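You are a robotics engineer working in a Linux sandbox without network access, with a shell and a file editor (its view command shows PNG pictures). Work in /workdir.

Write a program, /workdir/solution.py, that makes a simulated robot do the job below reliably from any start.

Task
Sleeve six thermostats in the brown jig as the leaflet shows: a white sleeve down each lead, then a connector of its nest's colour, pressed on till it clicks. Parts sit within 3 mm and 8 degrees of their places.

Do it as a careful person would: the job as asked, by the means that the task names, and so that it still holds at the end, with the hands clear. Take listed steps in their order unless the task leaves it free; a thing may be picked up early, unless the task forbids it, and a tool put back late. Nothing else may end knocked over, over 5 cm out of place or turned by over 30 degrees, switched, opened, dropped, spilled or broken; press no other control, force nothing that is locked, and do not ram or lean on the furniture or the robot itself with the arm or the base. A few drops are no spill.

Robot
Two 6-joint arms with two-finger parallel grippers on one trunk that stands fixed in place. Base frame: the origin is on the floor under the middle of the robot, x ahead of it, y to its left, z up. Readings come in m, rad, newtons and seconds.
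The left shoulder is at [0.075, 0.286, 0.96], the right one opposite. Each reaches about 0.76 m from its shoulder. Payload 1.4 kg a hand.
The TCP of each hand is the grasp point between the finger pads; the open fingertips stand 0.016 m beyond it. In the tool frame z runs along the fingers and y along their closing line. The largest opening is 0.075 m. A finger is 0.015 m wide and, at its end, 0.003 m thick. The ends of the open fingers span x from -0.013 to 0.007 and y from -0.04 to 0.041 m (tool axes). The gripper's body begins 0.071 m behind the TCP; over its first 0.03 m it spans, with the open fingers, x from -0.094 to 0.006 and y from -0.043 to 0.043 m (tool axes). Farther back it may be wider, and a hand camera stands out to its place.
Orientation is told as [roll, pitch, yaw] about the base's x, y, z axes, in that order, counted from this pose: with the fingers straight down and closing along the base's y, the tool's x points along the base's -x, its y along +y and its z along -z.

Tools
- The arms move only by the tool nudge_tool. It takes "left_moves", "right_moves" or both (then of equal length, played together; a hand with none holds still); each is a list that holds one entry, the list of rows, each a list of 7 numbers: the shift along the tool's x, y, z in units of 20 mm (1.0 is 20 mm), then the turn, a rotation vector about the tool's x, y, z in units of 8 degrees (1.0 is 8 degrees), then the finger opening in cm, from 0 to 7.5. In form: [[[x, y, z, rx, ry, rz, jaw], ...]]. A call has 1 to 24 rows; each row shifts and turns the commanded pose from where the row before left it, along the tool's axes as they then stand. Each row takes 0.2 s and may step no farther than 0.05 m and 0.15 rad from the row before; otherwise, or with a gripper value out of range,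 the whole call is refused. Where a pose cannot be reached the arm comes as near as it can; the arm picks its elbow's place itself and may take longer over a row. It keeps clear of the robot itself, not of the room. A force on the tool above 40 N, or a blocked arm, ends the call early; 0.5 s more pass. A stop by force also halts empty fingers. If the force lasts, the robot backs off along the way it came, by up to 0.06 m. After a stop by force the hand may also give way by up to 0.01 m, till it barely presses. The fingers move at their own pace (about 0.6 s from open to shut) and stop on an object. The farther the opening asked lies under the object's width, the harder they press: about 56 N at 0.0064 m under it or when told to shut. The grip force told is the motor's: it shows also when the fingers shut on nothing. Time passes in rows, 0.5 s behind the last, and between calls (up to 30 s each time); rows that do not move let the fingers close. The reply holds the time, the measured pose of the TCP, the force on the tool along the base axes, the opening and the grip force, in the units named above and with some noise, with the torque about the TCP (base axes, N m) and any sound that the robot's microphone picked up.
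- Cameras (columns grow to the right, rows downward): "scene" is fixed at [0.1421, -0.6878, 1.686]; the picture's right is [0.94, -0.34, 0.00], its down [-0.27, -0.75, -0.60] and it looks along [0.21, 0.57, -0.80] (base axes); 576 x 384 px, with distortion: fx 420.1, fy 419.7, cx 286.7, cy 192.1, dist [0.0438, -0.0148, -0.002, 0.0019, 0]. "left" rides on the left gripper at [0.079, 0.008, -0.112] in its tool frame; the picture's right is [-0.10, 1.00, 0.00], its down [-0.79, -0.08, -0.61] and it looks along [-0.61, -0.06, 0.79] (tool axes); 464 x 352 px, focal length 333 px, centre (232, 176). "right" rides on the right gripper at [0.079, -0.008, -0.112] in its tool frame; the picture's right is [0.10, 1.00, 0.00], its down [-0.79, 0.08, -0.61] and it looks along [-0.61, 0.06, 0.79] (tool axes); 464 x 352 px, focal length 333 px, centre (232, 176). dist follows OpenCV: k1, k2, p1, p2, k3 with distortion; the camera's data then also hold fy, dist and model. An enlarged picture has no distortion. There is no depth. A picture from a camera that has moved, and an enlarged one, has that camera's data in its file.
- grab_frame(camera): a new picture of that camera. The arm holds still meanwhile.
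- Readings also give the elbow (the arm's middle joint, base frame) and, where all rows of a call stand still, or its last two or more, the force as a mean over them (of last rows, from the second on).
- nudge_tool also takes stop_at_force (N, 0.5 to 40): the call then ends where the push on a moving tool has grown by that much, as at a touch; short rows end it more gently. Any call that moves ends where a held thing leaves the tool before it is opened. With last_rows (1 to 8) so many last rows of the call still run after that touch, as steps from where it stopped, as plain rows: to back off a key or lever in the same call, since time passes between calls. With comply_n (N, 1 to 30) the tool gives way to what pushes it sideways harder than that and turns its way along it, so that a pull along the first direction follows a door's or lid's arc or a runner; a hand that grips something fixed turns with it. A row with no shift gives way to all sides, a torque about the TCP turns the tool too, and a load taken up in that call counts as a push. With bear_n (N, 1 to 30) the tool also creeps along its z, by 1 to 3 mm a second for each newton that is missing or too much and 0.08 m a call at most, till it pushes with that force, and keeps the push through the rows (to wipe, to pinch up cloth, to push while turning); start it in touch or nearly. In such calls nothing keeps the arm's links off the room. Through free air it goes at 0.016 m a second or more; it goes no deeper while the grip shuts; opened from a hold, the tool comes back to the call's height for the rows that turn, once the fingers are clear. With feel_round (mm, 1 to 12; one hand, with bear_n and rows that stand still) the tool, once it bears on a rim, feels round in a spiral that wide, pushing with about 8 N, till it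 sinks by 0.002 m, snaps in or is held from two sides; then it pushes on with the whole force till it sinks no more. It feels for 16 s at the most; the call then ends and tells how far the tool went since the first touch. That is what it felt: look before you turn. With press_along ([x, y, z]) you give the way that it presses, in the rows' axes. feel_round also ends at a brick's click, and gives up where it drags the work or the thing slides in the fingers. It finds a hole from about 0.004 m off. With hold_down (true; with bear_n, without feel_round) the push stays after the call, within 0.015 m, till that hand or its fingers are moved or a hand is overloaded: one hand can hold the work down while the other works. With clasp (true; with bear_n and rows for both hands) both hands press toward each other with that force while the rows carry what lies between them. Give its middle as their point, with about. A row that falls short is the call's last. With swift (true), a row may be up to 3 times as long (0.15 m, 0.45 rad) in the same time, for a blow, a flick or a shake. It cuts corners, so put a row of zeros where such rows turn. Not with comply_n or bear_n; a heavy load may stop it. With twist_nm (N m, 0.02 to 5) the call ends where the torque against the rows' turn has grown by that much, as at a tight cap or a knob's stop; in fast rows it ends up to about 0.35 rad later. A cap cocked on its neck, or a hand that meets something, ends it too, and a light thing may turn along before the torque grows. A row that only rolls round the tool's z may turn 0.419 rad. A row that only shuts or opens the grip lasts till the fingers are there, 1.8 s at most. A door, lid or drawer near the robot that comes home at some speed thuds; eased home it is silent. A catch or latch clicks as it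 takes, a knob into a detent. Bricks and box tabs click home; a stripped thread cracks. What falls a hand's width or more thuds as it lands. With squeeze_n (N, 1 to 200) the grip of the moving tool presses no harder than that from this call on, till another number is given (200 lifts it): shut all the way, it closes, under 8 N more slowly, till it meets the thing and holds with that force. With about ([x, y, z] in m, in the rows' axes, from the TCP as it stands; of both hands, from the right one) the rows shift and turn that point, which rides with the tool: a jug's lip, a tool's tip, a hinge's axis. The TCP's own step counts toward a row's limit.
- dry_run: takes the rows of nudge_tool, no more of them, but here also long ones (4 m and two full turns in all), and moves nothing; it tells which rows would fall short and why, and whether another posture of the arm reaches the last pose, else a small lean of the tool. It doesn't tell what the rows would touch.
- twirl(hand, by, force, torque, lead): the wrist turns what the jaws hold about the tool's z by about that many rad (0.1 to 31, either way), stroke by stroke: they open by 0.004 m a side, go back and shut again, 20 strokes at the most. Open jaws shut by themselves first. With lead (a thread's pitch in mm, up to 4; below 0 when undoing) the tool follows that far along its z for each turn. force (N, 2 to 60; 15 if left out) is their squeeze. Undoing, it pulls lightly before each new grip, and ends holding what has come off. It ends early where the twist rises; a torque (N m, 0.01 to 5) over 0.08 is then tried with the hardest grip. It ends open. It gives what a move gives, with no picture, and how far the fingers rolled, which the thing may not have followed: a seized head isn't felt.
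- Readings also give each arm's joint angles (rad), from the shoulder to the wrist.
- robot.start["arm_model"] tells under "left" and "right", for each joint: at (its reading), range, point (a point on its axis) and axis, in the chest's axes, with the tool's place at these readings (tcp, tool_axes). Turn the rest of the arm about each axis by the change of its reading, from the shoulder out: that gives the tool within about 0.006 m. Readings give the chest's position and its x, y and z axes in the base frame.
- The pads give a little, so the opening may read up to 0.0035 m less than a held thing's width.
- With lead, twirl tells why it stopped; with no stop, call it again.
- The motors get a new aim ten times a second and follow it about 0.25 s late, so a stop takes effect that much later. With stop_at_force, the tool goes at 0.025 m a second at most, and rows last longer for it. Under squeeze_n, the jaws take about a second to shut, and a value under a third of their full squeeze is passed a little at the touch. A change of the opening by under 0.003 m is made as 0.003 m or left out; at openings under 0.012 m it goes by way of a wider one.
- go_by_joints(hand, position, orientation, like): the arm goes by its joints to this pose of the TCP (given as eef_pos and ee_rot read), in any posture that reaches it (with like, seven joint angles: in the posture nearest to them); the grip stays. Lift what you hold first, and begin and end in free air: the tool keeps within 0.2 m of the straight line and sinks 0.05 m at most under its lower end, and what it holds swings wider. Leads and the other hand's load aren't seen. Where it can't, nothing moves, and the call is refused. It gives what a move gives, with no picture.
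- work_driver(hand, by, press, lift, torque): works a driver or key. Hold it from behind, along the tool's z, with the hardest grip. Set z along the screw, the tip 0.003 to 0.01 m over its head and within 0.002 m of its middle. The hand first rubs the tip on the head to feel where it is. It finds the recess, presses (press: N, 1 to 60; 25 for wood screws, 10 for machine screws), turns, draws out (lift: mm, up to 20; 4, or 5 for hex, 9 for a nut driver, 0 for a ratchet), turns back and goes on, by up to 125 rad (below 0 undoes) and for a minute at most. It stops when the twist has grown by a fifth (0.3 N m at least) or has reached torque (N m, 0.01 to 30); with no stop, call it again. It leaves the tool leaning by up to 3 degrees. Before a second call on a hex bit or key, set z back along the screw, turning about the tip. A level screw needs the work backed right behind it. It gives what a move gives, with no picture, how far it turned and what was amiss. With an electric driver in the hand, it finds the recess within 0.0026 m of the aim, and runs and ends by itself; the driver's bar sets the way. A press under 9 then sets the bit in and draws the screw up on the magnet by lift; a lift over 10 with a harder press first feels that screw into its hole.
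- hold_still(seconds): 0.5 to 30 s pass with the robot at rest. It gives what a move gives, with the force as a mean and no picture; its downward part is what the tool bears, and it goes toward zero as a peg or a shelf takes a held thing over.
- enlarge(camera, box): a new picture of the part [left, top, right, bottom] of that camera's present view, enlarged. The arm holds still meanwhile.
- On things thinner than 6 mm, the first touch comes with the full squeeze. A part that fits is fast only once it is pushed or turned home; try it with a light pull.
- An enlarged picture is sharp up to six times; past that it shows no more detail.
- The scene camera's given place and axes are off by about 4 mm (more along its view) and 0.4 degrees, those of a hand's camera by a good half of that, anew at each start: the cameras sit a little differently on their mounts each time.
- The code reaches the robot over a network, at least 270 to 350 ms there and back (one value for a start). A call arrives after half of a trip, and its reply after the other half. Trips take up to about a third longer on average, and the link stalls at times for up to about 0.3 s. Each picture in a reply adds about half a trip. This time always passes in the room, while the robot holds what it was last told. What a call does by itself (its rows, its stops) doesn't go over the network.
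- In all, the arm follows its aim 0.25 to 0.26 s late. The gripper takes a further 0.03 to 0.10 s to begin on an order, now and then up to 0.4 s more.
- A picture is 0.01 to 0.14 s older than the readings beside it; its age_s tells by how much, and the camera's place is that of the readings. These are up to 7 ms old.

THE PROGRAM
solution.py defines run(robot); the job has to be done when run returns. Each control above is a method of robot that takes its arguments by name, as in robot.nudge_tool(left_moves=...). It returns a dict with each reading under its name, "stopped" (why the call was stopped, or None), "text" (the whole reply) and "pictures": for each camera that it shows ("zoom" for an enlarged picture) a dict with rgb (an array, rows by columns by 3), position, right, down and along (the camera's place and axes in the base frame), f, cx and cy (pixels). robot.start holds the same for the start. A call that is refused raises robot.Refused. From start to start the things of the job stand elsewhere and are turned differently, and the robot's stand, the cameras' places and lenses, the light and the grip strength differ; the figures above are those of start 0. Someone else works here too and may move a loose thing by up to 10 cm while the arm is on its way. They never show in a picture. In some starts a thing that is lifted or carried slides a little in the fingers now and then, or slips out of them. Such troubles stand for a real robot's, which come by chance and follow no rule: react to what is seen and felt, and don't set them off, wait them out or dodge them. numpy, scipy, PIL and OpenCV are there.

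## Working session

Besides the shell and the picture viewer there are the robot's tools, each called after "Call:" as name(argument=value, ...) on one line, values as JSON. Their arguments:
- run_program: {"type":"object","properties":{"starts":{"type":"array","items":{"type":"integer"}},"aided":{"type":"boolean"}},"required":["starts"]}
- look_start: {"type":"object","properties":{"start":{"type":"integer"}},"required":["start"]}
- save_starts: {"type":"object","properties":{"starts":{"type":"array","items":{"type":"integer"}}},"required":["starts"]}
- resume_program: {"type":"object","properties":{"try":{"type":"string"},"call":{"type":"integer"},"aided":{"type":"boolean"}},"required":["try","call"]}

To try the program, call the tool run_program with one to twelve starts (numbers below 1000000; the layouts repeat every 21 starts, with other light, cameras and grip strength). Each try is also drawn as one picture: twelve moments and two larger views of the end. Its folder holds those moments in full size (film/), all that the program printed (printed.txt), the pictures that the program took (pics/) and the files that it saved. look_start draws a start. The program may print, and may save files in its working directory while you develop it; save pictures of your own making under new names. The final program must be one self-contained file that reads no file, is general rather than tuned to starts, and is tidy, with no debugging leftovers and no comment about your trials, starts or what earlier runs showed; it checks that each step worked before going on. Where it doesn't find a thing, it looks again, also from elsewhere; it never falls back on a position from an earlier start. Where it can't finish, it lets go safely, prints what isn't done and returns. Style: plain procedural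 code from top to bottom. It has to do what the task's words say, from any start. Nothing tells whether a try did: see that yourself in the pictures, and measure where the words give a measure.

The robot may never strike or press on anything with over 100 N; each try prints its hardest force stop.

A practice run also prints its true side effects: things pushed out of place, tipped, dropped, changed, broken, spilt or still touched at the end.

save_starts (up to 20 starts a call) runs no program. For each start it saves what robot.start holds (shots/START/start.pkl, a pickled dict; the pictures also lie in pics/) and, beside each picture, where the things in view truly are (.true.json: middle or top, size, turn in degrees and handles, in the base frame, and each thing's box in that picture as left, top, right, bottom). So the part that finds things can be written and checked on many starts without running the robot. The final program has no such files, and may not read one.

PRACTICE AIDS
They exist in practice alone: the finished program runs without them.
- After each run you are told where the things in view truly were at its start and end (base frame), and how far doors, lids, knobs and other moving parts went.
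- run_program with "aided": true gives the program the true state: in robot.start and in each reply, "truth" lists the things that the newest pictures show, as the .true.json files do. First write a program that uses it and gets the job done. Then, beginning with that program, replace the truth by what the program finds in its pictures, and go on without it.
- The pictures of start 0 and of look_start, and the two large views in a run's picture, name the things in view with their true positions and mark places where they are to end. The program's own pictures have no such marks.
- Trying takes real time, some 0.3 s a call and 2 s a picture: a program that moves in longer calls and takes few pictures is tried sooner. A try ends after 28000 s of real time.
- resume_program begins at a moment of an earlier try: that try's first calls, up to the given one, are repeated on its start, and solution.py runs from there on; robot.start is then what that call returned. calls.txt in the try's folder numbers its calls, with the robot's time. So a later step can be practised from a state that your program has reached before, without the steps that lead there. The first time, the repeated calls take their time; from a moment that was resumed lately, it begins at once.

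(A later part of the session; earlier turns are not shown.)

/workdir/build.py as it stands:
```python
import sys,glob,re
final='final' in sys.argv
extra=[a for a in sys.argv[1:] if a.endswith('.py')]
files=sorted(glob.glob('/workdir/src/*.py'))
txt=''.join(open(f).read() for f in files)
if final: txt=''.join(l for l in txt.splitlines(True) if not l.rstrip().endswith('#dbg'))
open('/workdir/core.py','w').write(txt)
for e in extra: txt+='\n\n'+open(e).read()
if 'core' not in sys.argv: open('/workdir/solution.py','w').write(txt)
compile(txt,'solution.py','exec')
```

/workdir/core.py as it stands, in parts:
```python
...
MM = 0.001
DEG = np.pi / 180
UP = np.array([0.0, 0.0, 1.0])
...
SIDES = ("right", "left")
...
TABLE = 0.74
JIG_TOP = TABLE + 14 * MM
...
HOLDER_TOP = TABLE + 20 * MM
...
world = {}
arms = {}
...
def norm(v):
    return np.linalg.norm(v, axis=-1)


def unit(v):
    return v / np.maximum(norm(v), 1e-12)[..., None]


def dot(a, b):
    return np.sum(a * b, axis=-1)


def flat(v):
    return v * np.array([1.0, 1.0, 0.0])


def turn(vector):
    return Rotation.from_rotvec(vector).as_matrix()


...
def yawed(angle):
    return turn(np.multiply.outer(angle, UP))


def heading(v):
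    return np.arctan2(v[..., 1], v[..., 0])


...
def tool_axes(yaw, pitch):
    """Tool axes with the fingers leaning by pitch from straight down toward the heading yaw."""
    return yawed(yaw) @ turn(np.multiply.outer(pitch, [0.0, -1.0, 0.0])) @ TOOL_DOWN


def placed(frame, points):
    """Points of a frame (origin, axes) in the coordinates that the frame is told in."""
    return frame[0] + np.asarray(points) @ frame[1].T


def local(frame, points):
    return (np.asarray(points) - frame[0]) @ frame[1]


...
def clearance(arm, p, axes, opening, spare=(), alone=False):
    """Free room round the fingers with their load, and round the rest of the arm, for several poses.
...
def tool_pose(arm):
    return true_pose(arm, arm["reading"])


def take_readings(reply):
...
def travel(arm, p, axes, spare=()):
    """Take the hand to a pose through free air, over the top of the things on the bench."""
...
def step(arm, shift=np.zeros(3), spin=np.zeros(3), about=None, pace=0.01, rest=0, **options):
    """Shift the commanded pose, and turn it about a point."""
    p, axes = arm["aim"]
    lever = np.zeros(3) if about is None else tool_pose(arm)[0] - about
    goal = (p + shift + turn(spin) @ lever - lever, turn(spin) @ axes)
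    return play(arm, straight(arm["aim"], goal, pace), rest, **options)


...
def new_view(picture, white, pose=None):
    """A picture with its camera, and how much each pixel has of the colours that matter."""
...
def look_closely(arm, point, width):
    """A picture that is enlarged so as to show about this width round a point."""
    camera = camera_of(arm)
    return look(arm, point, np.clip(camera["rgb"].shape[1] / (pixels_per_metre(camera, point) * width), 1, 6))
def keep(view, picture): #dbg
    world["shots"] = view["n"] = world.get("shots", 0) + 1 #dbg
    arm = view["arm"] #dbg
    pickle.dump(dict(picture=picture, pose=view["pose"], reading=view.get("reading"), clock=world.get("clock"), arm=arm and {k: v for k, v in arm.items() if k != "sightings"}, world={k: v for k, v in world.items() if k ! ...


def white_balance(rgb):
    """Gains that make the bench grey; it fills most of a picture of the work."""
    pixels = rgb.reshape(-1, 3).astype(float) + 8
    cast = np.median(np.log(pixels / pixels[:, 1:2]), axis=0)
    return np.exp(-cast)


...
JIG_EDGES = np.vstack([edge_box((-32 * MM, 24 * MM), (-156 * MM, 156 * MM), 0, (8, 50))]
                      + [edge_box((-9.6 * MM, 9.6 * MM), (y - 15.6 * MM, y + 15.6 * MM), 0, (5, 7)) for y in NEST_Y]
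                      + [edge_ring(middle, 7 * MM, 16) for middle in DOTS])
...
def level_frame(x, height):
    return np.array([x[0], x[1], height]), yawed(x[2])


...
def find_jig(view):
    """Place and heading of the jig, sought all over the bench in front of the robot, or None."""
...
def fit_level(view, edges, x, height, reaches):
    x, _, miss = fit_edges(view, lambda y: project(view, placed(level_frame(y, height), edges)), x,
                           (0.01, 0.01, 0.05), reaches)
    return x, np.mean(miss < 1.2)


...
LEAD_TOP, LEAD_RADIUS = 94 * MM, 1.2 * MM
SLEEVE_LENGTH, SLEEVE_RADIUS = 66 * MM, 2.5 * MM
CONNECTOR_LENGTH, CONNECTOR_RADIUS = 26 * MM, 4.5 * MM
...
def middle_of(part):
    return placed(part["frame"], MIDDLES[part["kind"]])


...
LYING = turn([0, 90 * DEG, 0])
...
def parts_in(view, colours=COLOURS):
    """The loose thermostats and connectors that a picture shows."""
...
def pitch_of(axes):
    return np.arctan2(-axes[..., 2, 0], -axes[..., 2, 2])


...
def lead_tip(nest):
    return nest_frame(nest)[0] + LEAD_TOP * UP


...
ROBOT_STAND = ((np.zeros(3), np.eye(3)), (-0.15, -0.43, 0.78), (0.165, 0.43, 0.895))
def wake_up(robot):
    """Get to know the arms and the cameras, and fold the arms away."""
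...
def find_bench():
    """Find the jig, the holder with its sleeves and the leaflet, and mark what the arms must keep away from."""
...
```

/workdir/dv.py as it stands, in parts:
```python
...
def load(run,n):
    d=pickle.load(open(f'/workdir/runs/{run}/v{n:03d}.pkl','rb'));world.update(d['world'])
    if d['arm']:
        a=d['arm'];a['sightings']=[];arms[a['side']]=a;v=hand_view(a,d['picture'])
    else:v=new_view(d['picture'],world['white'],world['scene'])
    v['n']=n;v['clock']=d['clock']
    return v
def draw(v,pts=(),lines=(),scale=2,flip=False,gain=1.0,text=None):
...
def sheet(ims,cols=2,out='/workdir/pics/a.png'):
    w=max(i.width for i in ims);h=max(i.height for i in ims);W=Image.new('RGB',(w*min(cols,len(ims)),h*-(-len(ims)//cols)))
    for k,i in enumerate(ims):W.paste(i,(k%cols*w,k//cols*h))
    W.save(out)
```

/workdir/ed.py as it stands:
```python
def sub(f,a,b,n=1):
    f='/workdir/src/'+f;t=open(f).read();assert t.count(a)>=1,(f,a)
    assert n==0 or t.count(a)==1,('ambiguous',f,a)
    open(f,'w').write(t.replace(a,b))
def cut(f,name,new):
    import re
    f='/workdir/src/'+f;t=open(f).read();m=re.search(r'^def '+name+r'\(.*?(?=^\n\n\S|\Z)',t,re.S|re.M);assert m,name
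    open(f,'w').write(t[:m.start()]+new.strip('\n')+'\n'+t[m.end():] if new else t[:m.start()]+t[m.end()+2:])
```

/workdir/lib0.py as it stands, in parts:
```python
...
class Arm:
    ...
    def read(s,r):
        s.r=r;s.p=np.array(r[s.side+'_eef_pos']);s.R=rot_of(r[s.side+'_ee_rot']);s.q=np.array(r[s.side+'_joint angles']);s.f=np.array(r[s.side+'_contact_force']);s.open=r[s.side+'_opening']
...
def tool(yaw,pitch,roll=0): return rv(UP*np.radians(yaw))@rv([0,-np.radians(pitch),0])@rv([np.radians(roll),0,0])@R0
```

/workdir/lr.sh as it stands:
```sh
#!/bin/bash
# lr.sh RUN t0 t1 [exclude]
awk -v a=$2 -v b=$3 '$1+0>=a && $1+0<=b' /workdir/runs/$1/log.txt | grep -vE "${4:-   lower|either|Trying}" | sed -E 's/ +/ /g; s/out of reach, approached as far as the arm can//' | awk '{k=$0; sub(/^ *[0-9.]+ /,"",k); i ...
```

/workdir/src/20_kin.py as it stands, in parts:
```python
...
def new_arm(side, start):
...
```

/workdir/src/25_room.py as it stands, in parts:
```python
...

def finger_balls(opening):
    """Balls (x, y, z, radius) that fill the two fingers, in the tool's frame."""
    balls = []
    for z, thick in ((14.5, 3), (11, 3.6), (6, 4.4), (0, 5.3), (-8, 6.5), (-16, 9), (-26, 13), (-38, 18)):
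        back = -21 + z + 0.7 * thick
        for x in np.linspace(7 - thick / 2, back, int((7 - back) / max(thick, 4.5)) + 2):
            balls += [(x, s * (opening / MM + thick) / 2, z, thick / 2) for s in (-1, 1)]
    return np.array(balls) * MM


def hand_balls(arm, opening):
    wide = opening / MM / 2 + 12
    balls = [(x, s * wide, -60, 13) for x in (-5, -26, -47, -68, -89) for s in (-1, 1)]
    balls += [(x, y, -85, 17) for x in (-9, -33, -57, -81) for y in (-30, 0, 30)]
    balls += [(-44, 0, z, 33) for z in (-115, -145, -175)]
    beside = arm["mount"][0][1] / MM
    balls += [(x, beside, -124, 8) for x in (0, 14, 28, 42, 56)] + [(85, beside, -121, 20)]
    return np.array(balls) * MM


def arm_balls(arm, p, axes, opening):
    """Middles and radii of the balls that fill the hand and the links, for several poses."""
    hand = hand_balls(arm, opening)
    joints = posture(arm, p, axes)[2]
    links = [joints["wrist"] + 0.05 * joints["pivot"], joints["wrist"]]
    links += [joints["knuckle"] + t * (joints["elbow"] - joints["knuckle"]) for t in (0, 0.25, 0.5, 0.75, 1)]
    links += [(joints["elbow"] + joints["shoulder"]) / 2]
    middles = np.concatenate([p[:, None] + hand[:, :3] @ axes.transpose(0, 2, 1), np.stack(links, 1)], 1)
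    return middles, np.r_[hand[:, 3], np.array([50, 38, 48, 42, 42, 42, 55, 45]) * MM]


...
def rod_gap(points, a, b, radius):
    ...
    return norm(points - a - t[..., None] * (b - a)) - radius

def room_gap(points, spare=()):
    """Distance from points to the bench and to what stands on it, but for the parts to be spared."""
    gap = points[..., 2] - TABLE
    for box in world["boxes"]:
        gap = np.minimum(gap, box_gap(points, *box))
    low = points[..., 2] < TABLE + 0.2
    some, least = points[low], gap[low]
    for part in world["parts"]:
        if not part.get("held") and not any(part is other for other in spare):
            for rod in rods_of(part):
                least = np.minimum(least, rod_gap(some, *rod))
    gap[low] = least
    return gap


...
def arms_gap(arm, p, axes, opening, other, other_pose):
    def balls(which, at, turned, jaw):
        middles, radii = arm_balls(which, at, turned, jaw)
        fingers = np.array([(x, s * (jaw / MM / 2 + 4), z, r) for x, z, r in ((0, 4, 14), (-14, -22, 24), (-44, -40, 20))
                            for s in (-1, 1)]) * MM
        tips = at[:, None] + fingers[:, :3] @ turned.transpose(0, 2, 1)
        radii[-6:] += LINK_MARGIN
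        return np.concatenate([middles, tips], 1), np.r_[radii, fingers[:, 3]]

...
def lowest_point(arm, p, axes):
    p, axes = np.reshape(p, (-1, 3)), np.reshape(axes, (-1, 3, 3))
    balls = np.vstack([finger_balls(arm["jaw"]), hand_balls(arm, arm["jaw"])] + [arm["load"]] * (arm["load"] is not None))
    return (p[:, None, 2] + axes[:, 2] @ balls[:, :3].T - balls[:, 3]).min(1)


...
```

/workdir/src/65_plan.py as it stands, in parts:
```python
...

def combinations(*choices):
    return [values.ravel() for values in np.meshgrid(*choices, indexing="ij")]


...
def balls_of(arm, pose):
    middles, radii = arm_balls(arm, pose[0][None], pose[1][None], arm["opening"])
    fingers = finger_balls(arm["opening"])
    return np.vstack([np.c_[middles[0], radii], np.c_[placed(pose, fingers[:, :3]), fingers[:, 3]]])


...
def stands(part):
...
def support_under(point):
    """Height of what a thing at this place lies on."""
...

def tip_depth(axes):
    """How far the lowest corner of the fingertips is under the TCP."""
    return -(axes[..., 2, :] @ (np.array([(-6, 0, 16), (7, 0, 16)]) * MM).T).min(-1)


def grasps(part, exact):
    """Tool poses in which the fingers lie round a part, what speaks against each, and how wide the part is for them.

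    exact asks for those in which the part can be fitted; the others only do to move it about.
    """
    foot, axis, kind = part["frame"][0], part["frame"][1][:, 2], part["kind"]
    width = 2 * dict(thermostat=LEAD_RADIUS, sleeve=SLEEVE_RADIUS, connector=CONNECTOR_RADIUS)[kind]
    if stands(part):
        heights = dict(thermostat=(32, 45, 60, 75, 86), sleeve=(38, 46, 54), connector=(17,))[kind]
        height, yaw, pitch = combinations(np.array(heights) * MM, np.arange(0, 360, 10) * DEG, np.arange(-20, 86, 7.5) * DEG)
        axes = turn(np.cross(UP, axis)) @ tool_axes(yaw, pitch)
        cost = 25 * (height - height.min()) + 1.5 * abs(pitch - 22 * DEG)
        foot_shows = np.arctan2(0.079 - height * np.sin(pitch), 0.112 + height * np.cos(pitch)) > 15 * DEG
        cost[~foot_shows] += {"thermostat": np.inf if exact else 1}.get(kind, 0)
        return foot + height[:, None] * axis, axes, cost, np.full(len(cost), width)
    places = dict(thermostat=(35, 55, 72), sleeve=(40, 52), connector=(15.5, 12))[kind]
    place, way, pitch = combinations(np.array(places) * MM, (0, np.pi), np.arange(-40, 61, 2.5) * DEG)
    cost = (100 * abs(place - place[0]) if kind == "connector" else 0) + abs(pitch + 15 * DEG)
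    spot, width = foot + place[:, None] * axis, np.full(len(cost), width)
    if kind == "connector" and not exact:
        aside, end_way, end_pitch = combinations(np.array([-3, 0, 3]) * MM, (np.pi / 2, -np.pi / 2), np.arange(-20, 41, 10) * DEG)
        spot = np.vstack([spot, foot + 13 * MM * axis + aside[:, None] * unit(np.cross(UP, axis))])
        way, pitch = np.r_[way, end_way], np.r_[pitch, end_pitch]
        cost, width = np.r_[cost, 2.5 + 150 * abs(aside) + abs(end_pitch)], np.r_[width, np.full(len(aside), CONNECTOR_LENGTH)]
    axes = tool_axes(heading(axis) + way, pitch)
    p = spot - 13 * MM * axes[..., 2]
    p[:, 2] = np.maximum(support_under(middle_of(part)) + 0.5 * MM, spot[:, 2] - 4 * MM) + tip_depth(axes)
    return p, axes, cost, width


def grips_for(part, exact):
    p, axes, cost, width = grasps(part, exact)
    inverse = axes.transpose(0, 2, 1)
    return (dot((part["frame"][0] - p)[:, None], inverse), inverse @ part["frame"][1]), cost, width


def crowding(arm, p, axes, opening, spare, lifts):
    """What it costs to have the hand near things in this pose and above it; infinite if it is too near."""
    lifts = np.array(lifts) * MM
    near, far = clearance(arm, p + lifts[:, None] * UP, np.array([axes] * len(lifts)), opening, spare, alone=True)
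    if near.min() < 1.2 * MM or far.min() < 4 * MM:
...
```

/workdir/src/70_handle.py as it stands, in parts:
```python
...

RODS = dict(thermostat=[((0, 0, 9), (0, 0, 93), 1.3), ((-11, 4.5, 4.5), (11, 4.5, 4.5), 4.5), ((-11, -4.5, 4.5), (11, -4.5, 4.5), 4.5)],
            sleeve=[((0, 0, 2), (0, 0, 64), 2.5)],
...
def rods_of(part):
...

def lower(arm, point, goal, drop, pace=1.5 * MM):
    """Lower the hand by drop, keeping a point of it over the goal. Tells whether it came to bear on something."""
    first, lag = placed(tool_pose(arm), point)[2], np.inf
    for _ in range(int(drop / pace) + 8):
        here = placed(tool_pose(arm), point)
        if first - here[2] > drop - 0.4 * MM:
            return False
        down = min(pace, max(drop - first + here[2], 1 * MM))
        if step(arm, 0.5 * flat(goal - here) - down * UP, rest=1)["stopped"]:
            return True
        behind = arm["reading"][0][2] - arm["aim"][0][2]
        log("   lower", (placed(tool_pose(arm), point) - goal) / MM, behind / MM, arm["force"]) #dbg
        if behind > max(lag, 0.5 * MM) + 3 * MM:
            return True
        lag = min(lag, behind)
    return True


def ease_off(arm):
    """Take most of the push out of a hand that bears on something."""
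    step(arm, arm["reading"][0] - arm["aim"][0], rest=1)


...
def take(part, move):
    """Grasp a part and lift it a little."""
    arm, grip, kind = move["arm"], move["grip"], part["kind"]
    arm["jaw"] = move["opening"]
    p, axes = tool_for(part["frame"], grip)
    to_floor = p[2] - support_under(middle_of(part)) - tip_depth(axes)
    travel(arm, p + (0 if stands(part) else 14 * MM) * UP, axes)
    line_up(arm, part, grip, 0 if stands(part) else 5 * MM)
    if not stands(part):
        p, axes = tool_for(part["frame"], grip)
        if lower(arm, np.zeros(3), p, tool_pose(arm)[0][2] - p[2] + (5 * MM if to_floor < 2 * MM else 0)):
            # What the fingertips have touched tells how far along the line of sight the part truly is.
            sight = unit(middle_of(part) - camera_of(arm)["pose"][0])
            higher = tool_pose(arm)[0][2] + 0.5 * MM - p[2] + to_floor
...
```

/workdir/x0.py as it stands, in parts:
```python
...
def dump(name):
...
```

View /workdir/pics/a.png

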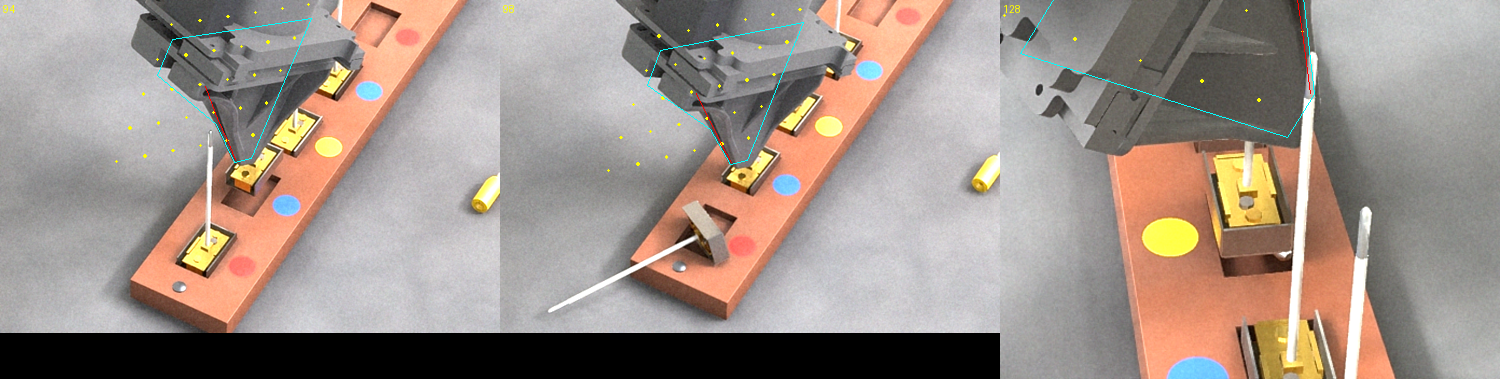

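```bash
cd /workdir && cat > c8.py <<'E'
exec(open('/workdir/dv.py').read())
for n in (93,95,97):
    h=load('028_start12',n);arm=h['arm'];tool=tool_pose(arm)
    print(local(tool,lead_tip(0))*1000,local(tool,lead_tip(2))*1000,pitch_of(tool[1])/DEG)
arms['right']=load('028_start12',105)['arm'];load('028_start12',97)
print(np.array(clearance(arm,*tool,0.016,[],True))*1000)
E
python3 c8.py; ./lr.sh 028_start12 692 709 xx; cat > e8.py <<'E'
def run(robot):
    pickle.dump(robot.start,open('start.pkl','wb'))
    wake_up(robot)
    a,b=arms['right'],arms['left']
    T=np.array([0.42,0.0,1.0])
    for jaw in (0.0,0.03):
      for yaw,wyaw in ((0,-90),(80,-90)):
        a['jaw']=jaw;b['jaw']=0.075
        R=tool_axes(yaw*DEG,0.3)
        try:
            travel(a,T-np.array([0,0.12,0]),R)
            C=placed(tool_pose(a),(-0.03,0,-0.06))
            Rb=tool_axes(wyaw*DEG,66*DEG+8*DEG);d=Rb@b['mount'][1]@unit(np.array([0,-0.25,1]))
            travel(b,C-0.33*d-Rb@b['mount'][0],Rb)
        except Trouble as e:print(e);continue
        look_closely(a,T,1);look_closely(b,C,0.26)
E
python3 build.py e8.py
```

```text
[-63.21  18.33 -25.1 ] [ 18.36 -14.94 -63.25] 25.097910021943747
[-59.53  17.56 -36.35] [ 23.83 -16.89 -69.21] 21.468232967457116
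[-63.52  16.95 -41.35] [ 19.14 -17.06 -76.37] 22.97039007455414
[[-4.04]
 [ 6.1 ]]
 697.9 lower [ 0.33 -0.4 7.73] 0.28 [-1. 1.9 -0.3]
 699.1 lower [ 0.33 -0.4 7.33] 1.38 [-2.6 1. 1.8]
 700.4 lower [ 0.15 -0.32 6.33] 1.88 [-2.7 2.4 1.4]
 701.6 lower [ 0.02 -0.26 4.64] 1.68 [-0.3 0.9 1.7]
 702.9 lower [0.53 0.45 3.23] 1.78 [ 1.3 -0.7 1.2]
 704.1 lower [0.58 0.43 1.23] 1.28 [-3.2 1.8 1.4]
 705.4 lower [0.48 0.47 0.63] 2.18 [ 0.1 -0.2 3. ]
 706.6 lower [0.55 0.8 0.33] 3.38 [ 2.1 -1.9 5.3]
 707.9 lower [ 0.47 0.63 -0.38] 4.18 [ 3.7 -2.3 6.8]
```

Call:
run_program(starts=[6])

```text
start 6: the program ran to its end; ended at 56 s after 24 calls; force stops 0; side effects: none; picture: runs/029_start6/film.png
truly, at the start (base frame, m): stiff-lead thermostat middle [0.722, -0.36, 0.787], turned -72.0 degrees; short sleeve middle [0.229, -0.601, 0.777], turned -135.0 degrees; stiff-lead thermostat middle [0.48, -0.465, 0.787], turned -39.0 degrees; short sleeve middle [0.199, -0.631, 0.777], turned -135.0 degrees; stiff-lead thermostat middle [0.461, -0.006, 0.787], turned -2.0 degrees; short sleeve middle [0.17, -0.66, 0.777], turned -135.0 degrees; stiff-lead thermostat middle [0.277, -0.161, 0.787], turned 94.0 degrees; short sleeve middle [0.26, -0.632, 0.777], turned -135.0 degrees; stiff-lead thermostat middle [0.356, -0.482, 0.787], turned 49.0 degrees; short sleeve middle [0.231, -0.662, 0.777], turned -135.0 degrees; stiff-lead thermostat middle [0.659, -0.355, 0.787], turned 50.0 degrees; short sleeve middle [0.201, -0.692, 0.777], turned -135.0 degrees; red connector middle [0.206, -0.394, 0.745], turned -166.0 degrees; blue connector middle [0.283, -0.599, 0.744], turned 59.0 degrees; yellow connector middle [0.224, -0.743, 0.745], turned -46.0 degrees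; blue connector middle [0.079, -0.554, 0.745], turned -60.0 degrees
truly, at the end (base frame, m): stiff-lead thermostat middle [0.722, -0.36, 0.787], turned -72.0 degrees; stiff-lead thermostat middle [0.48, -0.465, 0.787], turned -39.0 degrees; stiff-lead thermostat middle [0.461, -0.006, 0.787], turned -2.0 degrees; stiff-lead thermostat middle [0.277, -0.161, 0.787], turned 94.0 degrees; short sleeve middle [0.26, -0.632, 0.777], turned -135.0 degrees; stiff-lead thermostat middle [0.356, -0.482, 0.787], turned 49.0 degrees; short sleeve middle [0.231, -0.662, 0.777], turned -135.0 degrees; stiff-lead thermostat middle [0.659, -0.355, 0.787], turned 50.0 degrees; short sleeve middle [0.201, -0.692, 0.777], turned -135.0 degrees; ceramic spacer middle [0.651, -0.063, 0.767], turned -135.0 degrees; red stop ring middle [0.685, -0.097, 0.766], turned -135.0 degrees; ceramic spacer middle [0.682, -0.032, 0.767], turned -135.0 degrees; adjusting spindle middle [0.719, -0.131, 0.768], turned -135.0 degrees; ceramic spacer middle [0.713, -0.001, 0.767], turned -135.0 degrees; thumb nut middle [0.75, -0.1, 0.762], turned -135.0 degrees; washer middle [0.747, -0.035, 0.765], turned -135.0 degrees
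   6.8 mount right [-2.12  3.15  2.98] [ 0.   -0.05 -0.    0.05]
  16.9 mount left [1.79 0.87 1.12] [ 0.03  0.41 -0.03 -0.39]
```

```bash
cd /workdir && ls runs/029_start6/*.pkl | tr '\n' ' ' && cat > c7.py <<'E'
exec(open('/workdir/dv.py').read())
import glob
ims=[];N=len(glob.glob('runs/029_start6/v*.pkl'))
for n in range(N-6,N+1,2):
    h=load('029_start6',n-1);arm=h['arm'];v=load('029_start6',n)
    tool=tool_pose(arm);e=local(tool,v['pose'][0]);print(e*1000,arm['opening'])
    L=[]
    if abs(e[1])>abs(e[0]):
        y=np.sign(e[1])*(arm['opening']/2/MM+10)
        P=[(placed(tool,np.array([(x,y,z) for x in range(-120,101,20) for z in range(-160,21,20)])*MM),'yellow')]
        L=[(placed(tool,np.array([(-120,y,0),(100,y,0)])*MM),'cyan'),(placed(tool,np.array([(0,y,20),(0,y,-160)])*MM),'cyan')]
    else:
        x=-80 if e[0]<0 else 7
        P=[(placed(tool,np.array([(x,y,z) for y in range(-80,81,20) for z in range(-160,21,20)])*MM),'yellow')]
        L=[(placed(tool,np.array([(x,-80,0),(x,80,0)])*MM),'cyan'),(placed(tool,np.array([(x,0,20),(x,0,-160)])*MM),'cyan')]
    ims.append(draw(v,P,L,scale=640/v['rgb'].shape[1],flip=True,gain=1.7))
sheet(ims,2)
E
python3 c7.py
```

```text
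runs/029_start6/start.pkl runs/029_start6/v001.pkl runs/029_start6/v002.pkl runs/029_start6/v003.pkl runs/029_start6/v004.pkl runs/029_start6/v005.pkl runs/029_start6/v006.pkl runs/029_start6/v007.pkl runs/029_start6/v008.pkl runs/029_start6/v009.pkl runs/029_start6/v010.pkl [-30.2  327.11  -9.5 ] 0.0
[-323.05   43.35   78.25] 0.0
[-30.8  328.4  -10.86] 0.03
[-322.21   43.48   80.37] 0.03
```

View /workdir/pics/a.png

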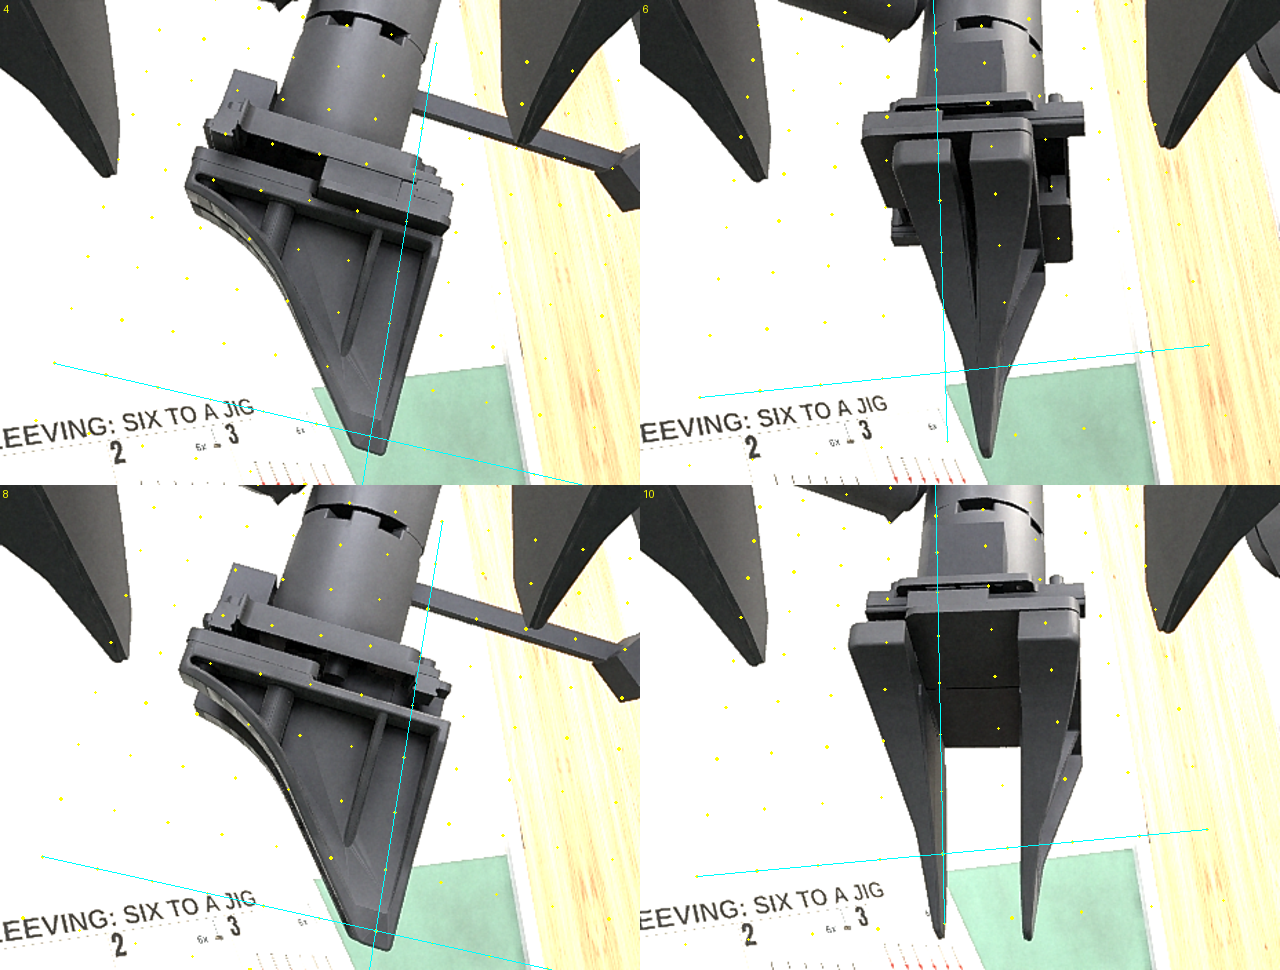

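```bash
cd /workdir && python3 - <<'E'
import json,collections
for s in range(20):
    th={}
    for c in ['scene','left','right']:
        for t in json.load(open(f'shots/{s}/pics/000_{c}.true.json'))['things']: th[(t['name'],tuple(t['centre']))]=t
    C=collections.Counter(k[0].split()[-1] for k in th)
    print(s,C['thermostat'],C['connector'],C['jig'],C['leaflet'],end=' | ')
    if s==0:keep=th
print()
seen=set()
for k,t in keep.items():
    w=k[0].split()[-1]
    if w not in seen and w not in('sleeve','thermostat'):seen.add(w);print({a:b for a,b in t.items() if a!='box'})
E
cat b2.py | head -12
```

```text
0 6 4 0 0 | 1 6 4 0 0 | 2 6 6 0 0 | 3 6 6 0 0 | 4 6 4 0 0 | 5 6 4 0 0 | 6 6 4 0 0 | 7 6 4 0 0 | 8 6 4 0 0 | 9 6 4 0 0 | 10 6 6 0 0 | 11 6 4 0 0 | 12 6 5 0 0 | 13 6 4 0 0 | 14 6 4 0 0 | 15 6 4 0 0 | 16 5 5 0 0 | 17 6 4 0 0 | 18 6 4 0 0 | 19 6 4 0 0 | 
{'name': 'red connector', 'centre': [0.637, -0.335, 0.745], 'size': [0.009, 0.009, 0.026], 'yaw': 13.0, 'tilt': 90, 'foot_top_z': [0.74, 0.749]}
# offline planning check on a saved state
import sys
exec(open('/workdir/dv.py').read())
for run in sys.argv[1:]:
    w,a=pickle.load(open(f'runs/{run}/state.pkl','rb'));world.clear();world.update(w);arms.update(a)
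    for p in loose('thermostat','connector','sleeve'):
        t=time.time()
        nests=nests_for(p);goals,rise,nn=fitting_goals(p,nests)
        if p['kind']=='thermostat':m=choose_move(p,goals,rise)
        elif p['kind']=='sleeve':
            keep_=world['parts'];world['parts']=loose('sleeve')+[dict(kind='thermostat',frame=nest_frame(n),nest=n) for n in range(6)];m=choose_move(p,goals,rise);world['parts']=keep_
        else:m=when_jig_is_full(choose_move,p,goals,rise)
```

```bash
cd /workdir && python3 - <<'E'
exec(open('ed.py').read())
cut('25_room.py','finger_balls','''
def finger_balls(opening):
    """Balls (x, y, z, radius) that fill the two fingers, in the tool's frame; ever more amply toward their roots."""
    balls = []
    for z, ample in ((14.5, 1), (11, 1), (6, 1.05), (0, 1.15), (-7, 1.3), (-15, 1.4), (-24, 1.45), (-34, 1.45), (-46, 1.45), (-60, 1.4)):
        thick = 2.7 + 0.23 * (16 - z)
        back = -6 - 1.1 * (16 - z) + 0.7 * thick
        for x in np.linspace(7 - thick / 2, back, int((7 - back) / max(thick, 4.5)) + 2):
            balls += [(x, s * (opening / MM + thick) / 2, z, ample * thick / 2) for s in (-1, 1)]
    return np.array(balls) * MM
''')
cut('25_room.py','hand_balls','''
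def hand_balls(arm):
    balls = [(x, y, -86, 19) for x in (-8, -32, -56, -80) for y in (-32, -11, 11, 32)]
    balls += [(-44, 0, z, 34) for z in (-115, -145, -175)]
    beside = arm["mount"][0][1] / MM
    balls += [(x, beside, -124, 9) for x in (0, 11, 22, 33, 44, 55, 66)] + [(85, beside, -121, 21)]
    return np.array(balls) * MM
''')
sub('25_room.py','def arm_balls(arm, p, axes, opening):','def arm_balls(arm, p, axes):')
sub('25_room.py','hand = hand_balls(arm, opening)','hand = hand_balls(arm)')
sub('25_room.py','arm_balls(arm, p, axes, opening)','arm_balls(arm, p, axes)')
sub('25_room.py','arm_balls(which, at, turned, jaw)','arm_balls(which, at, turned)')
sub('25_room.py','hand_balls(arm, arm["jaw"])','hand_balls(arm)')
sub('25_room.py','''        fingers = np.array([(x, s * (jaw / MM / 2 + 4), z, r) for x, z, r in ((0, 4, 14), (-14, -22, 24), (-44, -40, 20))
                            for s in (-1, 1)]) * MM''','''        fingers = np.array([(x, s * (jaw / MM / 2 + 6), z, r) for s in (-1, 1)
                            for x, z, r in ((0, 4, 14), (-14, -22, 24), (-12, -52, 22), (-46, -46, 24), (-80, -62, 20))]) * MM''')
sub('65_plan.py','arm_balls(arm, pose[0][None], pose[1][None], arm["opening"])','arm_balls(arm, pose[0][None], pose[1][None])')
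sub('25_room.py','''            for rod in rods_of(part):
                least = np.minimum(least, rod_gap(some, *rod))
''','''            if len(some) and norm(flat(some - part["frame"][0])).min() < 0.15:
                for rod in rods_of(part):
                    least = np.minimum(least, rod_gap(some, *rod))
''')
sub('70_handle.py','RODS = dict(thermostat=[((0, 0, 9), (0, 0, 93), 1.3),','RODS = dict(thermostat=[((0, 0, 9), (0, 0, 93), 2.5),')
# lower: force as well
cut('70_handle.py','lower','''
def lower(arm, point, goal, drop, pace=1.5 * MM):
    """Lower the hand by drop, keeping a point of it over the goal. Tells whether it came to bear on something.

    A soft posture shows that by lagging behind its command, a stiff one by the force.
    """
    first, lag, forces = placed(tool_pose(arm), point)[2], np.inf, [max(arm["force"][2], 2)]
    for _ in range(int(drop / pace) + 8):
        here = placed(tool_pose(arm), point)
        if first - here[2] > drop - 0.4 * MM:
            return False
        down = min(pace, max(drop - first + here[2], 1 * MM))
        if step(arm, 0.5 * flat(goal - here) - down * UP, rest=1)["stopped"]:
            return True
        behind = arm["reading"][0][2] - arm["aim"][0][2]
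        log("   lower", (placed(tool_pose(arm), point) - goal) / MM, behind / MM, arm["force"]) #dbg
        if behind > max(lag, 0.5 * MM) + 3 * MM or arm["force"][2] > max(np.median(forces), 2) + 7:
            return True
        lag = min(lag, behind)
        forces.append(arm["force"][2])
    return True
''')
# grasps
t=open('src/65_plan.py').read()
a=t.index('def grasps(');b=t.index('def grips_for')
t=t[:a]+'''def grasps(part, exact):
    """Tool poses in which the fingers lie round a part, what speaks against each, and how wide the part is for them.

    exact asks for those in which the part can be fitted; the others only do to move it about.
    """
    foot, axis, kind = part["frame"][0], part["frame"][1][:, 2], part["kind"]
    radius = dict(thermostat=LEAD_RADIUS, sleeve=SLEEVE_RADIUS, connector=CONNECTOR_RADIUS)[kind]
    if stands(part):
        heights = dict(thermostat=(32, 45, 60, 75, 86), sleeve=(38, 46, 54), connector=(17,))[kind]
        height, yaw, pitch = combinations(np.array(heights) * MM, np.arange(0, 360, 10) * DEG, np.arange(-20, 86, 7.5) * DEG)
        axes = turn(np.cross(UP, axis)) @ tool_axes(yaw, pitch)
        p, width = foot + height[:, None] * axis, np.full(len(height), 2 * radius)
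        cost = 25 * (height - height.min()) + 1.5 * abs(pitch - 22 * DEG)
    else:
        places = dict(thermostat=(35, 55, 72), sleeve=(40, 52), connector=(15.5, 12))[kind]
        place, way, pitch, lean = combinations(np.array(places) * MM, (0, np.pi), np.arange(-40, 61, 5) * DEG,
                                               np.array([0, 12, -12, 24, -24]) * DEG)
        cost = (100 * abs(place - place[0]) if kind == "connector" else 0) + abs(pitch + 15 * DEG) + 3 * abs(lean)
        spot, width = foot + place[:, None] * axis, np.full(len(cost), 2 * radius)
        axes = turn(lean[:, None] * unit(flat(axis))) @ tool_axes(heading(axis) + way, pitch)
        if kind == "connector" and not exact:
            aside, way, pitch = combinations(np.array([-3, 0, 3]) * MM, (np.pi / 2, -np.pi / 2), np.arange(-20, 41, 10) * DEG)
            spot = np.vstack([spot, foot + 13 * MM * axis + aside[:, None] * unit(np.cross(UP, axis))])
            axes = np.vstack([axes, tool_axes(heading(axis) + way, pitch)])
            cost, width = np.r_[cost, 2.5 + 150 * abs(aside) + abs(pitch)], np.r_[width, np.full(len(aside), CONNECTOR_LENGTH)]
        p = spot - 13 * MM * axes[..., 2]
        floor = support_under(middle_of(part)) + 0.5 * MM + tip_depth(axes, width + 5 * MM)
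        higher = np.maximum(floor - p[:, 2], -2 * MM / abs(axes[:, 2, 2]))
        # Leaning fingers rise along themselves, so that the part stays midway between them.
        upward = unit(UP - axes[:, 2, 1:2] * axes[:, :, 1])
        p = p + upward * (higher / upward[:, 2])[:, None]
        cost = cost + 400 * np.maximum(higher - 1.5 * MM, 0)
    if exact:
        eye = p + axes @ CAMERA_PLACE - foot
        elevation = np.arcsin(unit(eye) @ axis)
        beside_fingers = np.arccos(dot(unit(-eye), axes[..., 2]))
        if kind == "thermostat":
            cost[(beside_fingers < 15 * DEG) | (elevation < 24 * DEG) & stands(part)] = np.inf
        else:
            cost[elevation > 58 * DEG] = np.inf
    return p, axes, cost, width


'''+t[b:]
t=t.replace('''def tip_depth(axes):
    """How far the lowest corner of the fingertips is under the TCP."""
    return -(axes[..., 2, :] @ (np.array([(-6, 0, 16), (7, 0, 16)]) * MM).T).min(-1)
''','''def tip_depth(axes, opening):
    """How far the lowest corner of the fingertips is under the TCP."""
    ends = axes[..., 2, :] @ (np.array([(-6, 0, 16), (7, 0, 16)]) * MM).T
    return abs(axes[..., 2, 1]) * (opening / 2 + 3 * MM) - ends.min(-1)
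''')
t=t.replace('''def combinations(*choices):''','''CAMERA_PLACE = np.array([0.079, 0, -0.112])


def combinations(*choices):''')
open('src/65_plan.py','w').write(t)
sub('70_handle.py','tip_depth(axes)','tip_depth(axes, move["opening"])')
E
cat > mk_layouts.py <<'E'
exec(open('/workdir/dv.py').read())
import json
log=lambda *a:None
L={}
for s in range(20):
    st=pickle.load(open(f'shots/{s}/start.pkl','rb'))
    class R: start=st
    world.clear();world.update(robot=R,boxes=[ROBOT_STAND],screens=[ROBOT_STAND],supports=[],parts=[])
    for side in SIDES:arms[side]=new_arm(side,st)
    take_readings(st)
    sc=new_view(st['pictures']['scene'],np.ones(3));world['scene'],world['white']=sc['pose'],white_balance(sc['rgb'])
    V=new_view(st['pictures']['scene'],world['white'])
    th={}
    for c in ['scene','left','right']:
        for t in json.load(open(f'shots/{s}/pics/000_{c}.true.json'))['things']: th[(t['name'],tuple(t['centre']))]=t
    T=list(th.values());sl=np.array([t['centre'] for t in T if 'sleeve' in t['name']]);yaw=([t['yaw'] for t in T if 'sleeve' in t['name']][0]+90)*DEG
    x=find_jig(V)
    if x is None:print(s,'no jig');continue
    x,_=fit_level(V,JIG_EDGES,x,JIG_TOP,(4,2,2));x[2]=yaw;jig=world['jig']=level_frame(x,JIG_TOP)
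    sl=local(jig,sl);h=placed(jig,(sl[:,0].max()-0.066,sl[:,1].max()-0.042,0))
    look=lambda *a:V;seek=lambda f:f();park=lambda *a:None
    sight_jig=lambda:['red','blue','yellow']*2
    sight_holder=lambda:level_frame([h[0],h[1],yaw],HOLDER_TOP)
    try:find_bench()
    except Trouble as e:print(s,e);continue
    P=[]
    for t in T:
        c=np.array(t['centre']);a=t['yaw']*DEG
        if t['name']=='stiff-lead thermostat':P.append(dict(kind='thermostat',colour='yellow',frame=(flat(c)+TABLE*UP,yawed(a))))
        elif t['name'].endswith(' connector'):
            R_=yawed(a)@turn([0,t['tilt']*DEG,0]);P.append(dict(kind='connector',colour=t['name'].split()[0],frame=(c-0.013*R_[:,2],R_)))
    for p in parts_in(V):
        if p['kind']=='connector' and min(norm(flat(middle_of(p)-middle_of(q))) for q in P)>0.02 and sum(q['colour']==p['colour'] and q['kind']=='connector' for q in P)<2:
            if stands(p):p['frame']=(p['frame'][0]+4.5*MM*UP,LYING)
            P.append(p)
    world['parts']+=P
    for p in P:p['detail']=1000
    print(s,len(P),end=' | ')
    L[s]=pickle.dumps(({k:v for k,v in world.items() if k!='robot'},arms,{'pictures':{k:{a:v[a] for a in('rgb','f','cx','cy')} for k,v in st['pictures'].items()}}))
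pickle.dump(L,open('layouts.pkl','wb'))
E
python3 build.py core && python3 mk_layouts.py
```

```text
0 11 | 1 11 | 2 12 | 3 12 | 4 no jig
5 12 | 6 11 | 7 11 | 8 10 | 9 11 | Traceback (most recent call last):
  File "/workdir/mk_layouts.py", line 16, in <module>
    T=list(th.values());sl=np.array([t['centre'] for t in T if 'sleeve' in t['name']]);yaw=([t['yaw'] for t in T if 'sleeve' in t['name']][0]+90)*DEG
                                                                                            ~~~~~~~~~~~~~~~~~~~~~~~~~~~~~~~~~~~~~~~~~~~~~~^^^
IndexError: list index out of range
```

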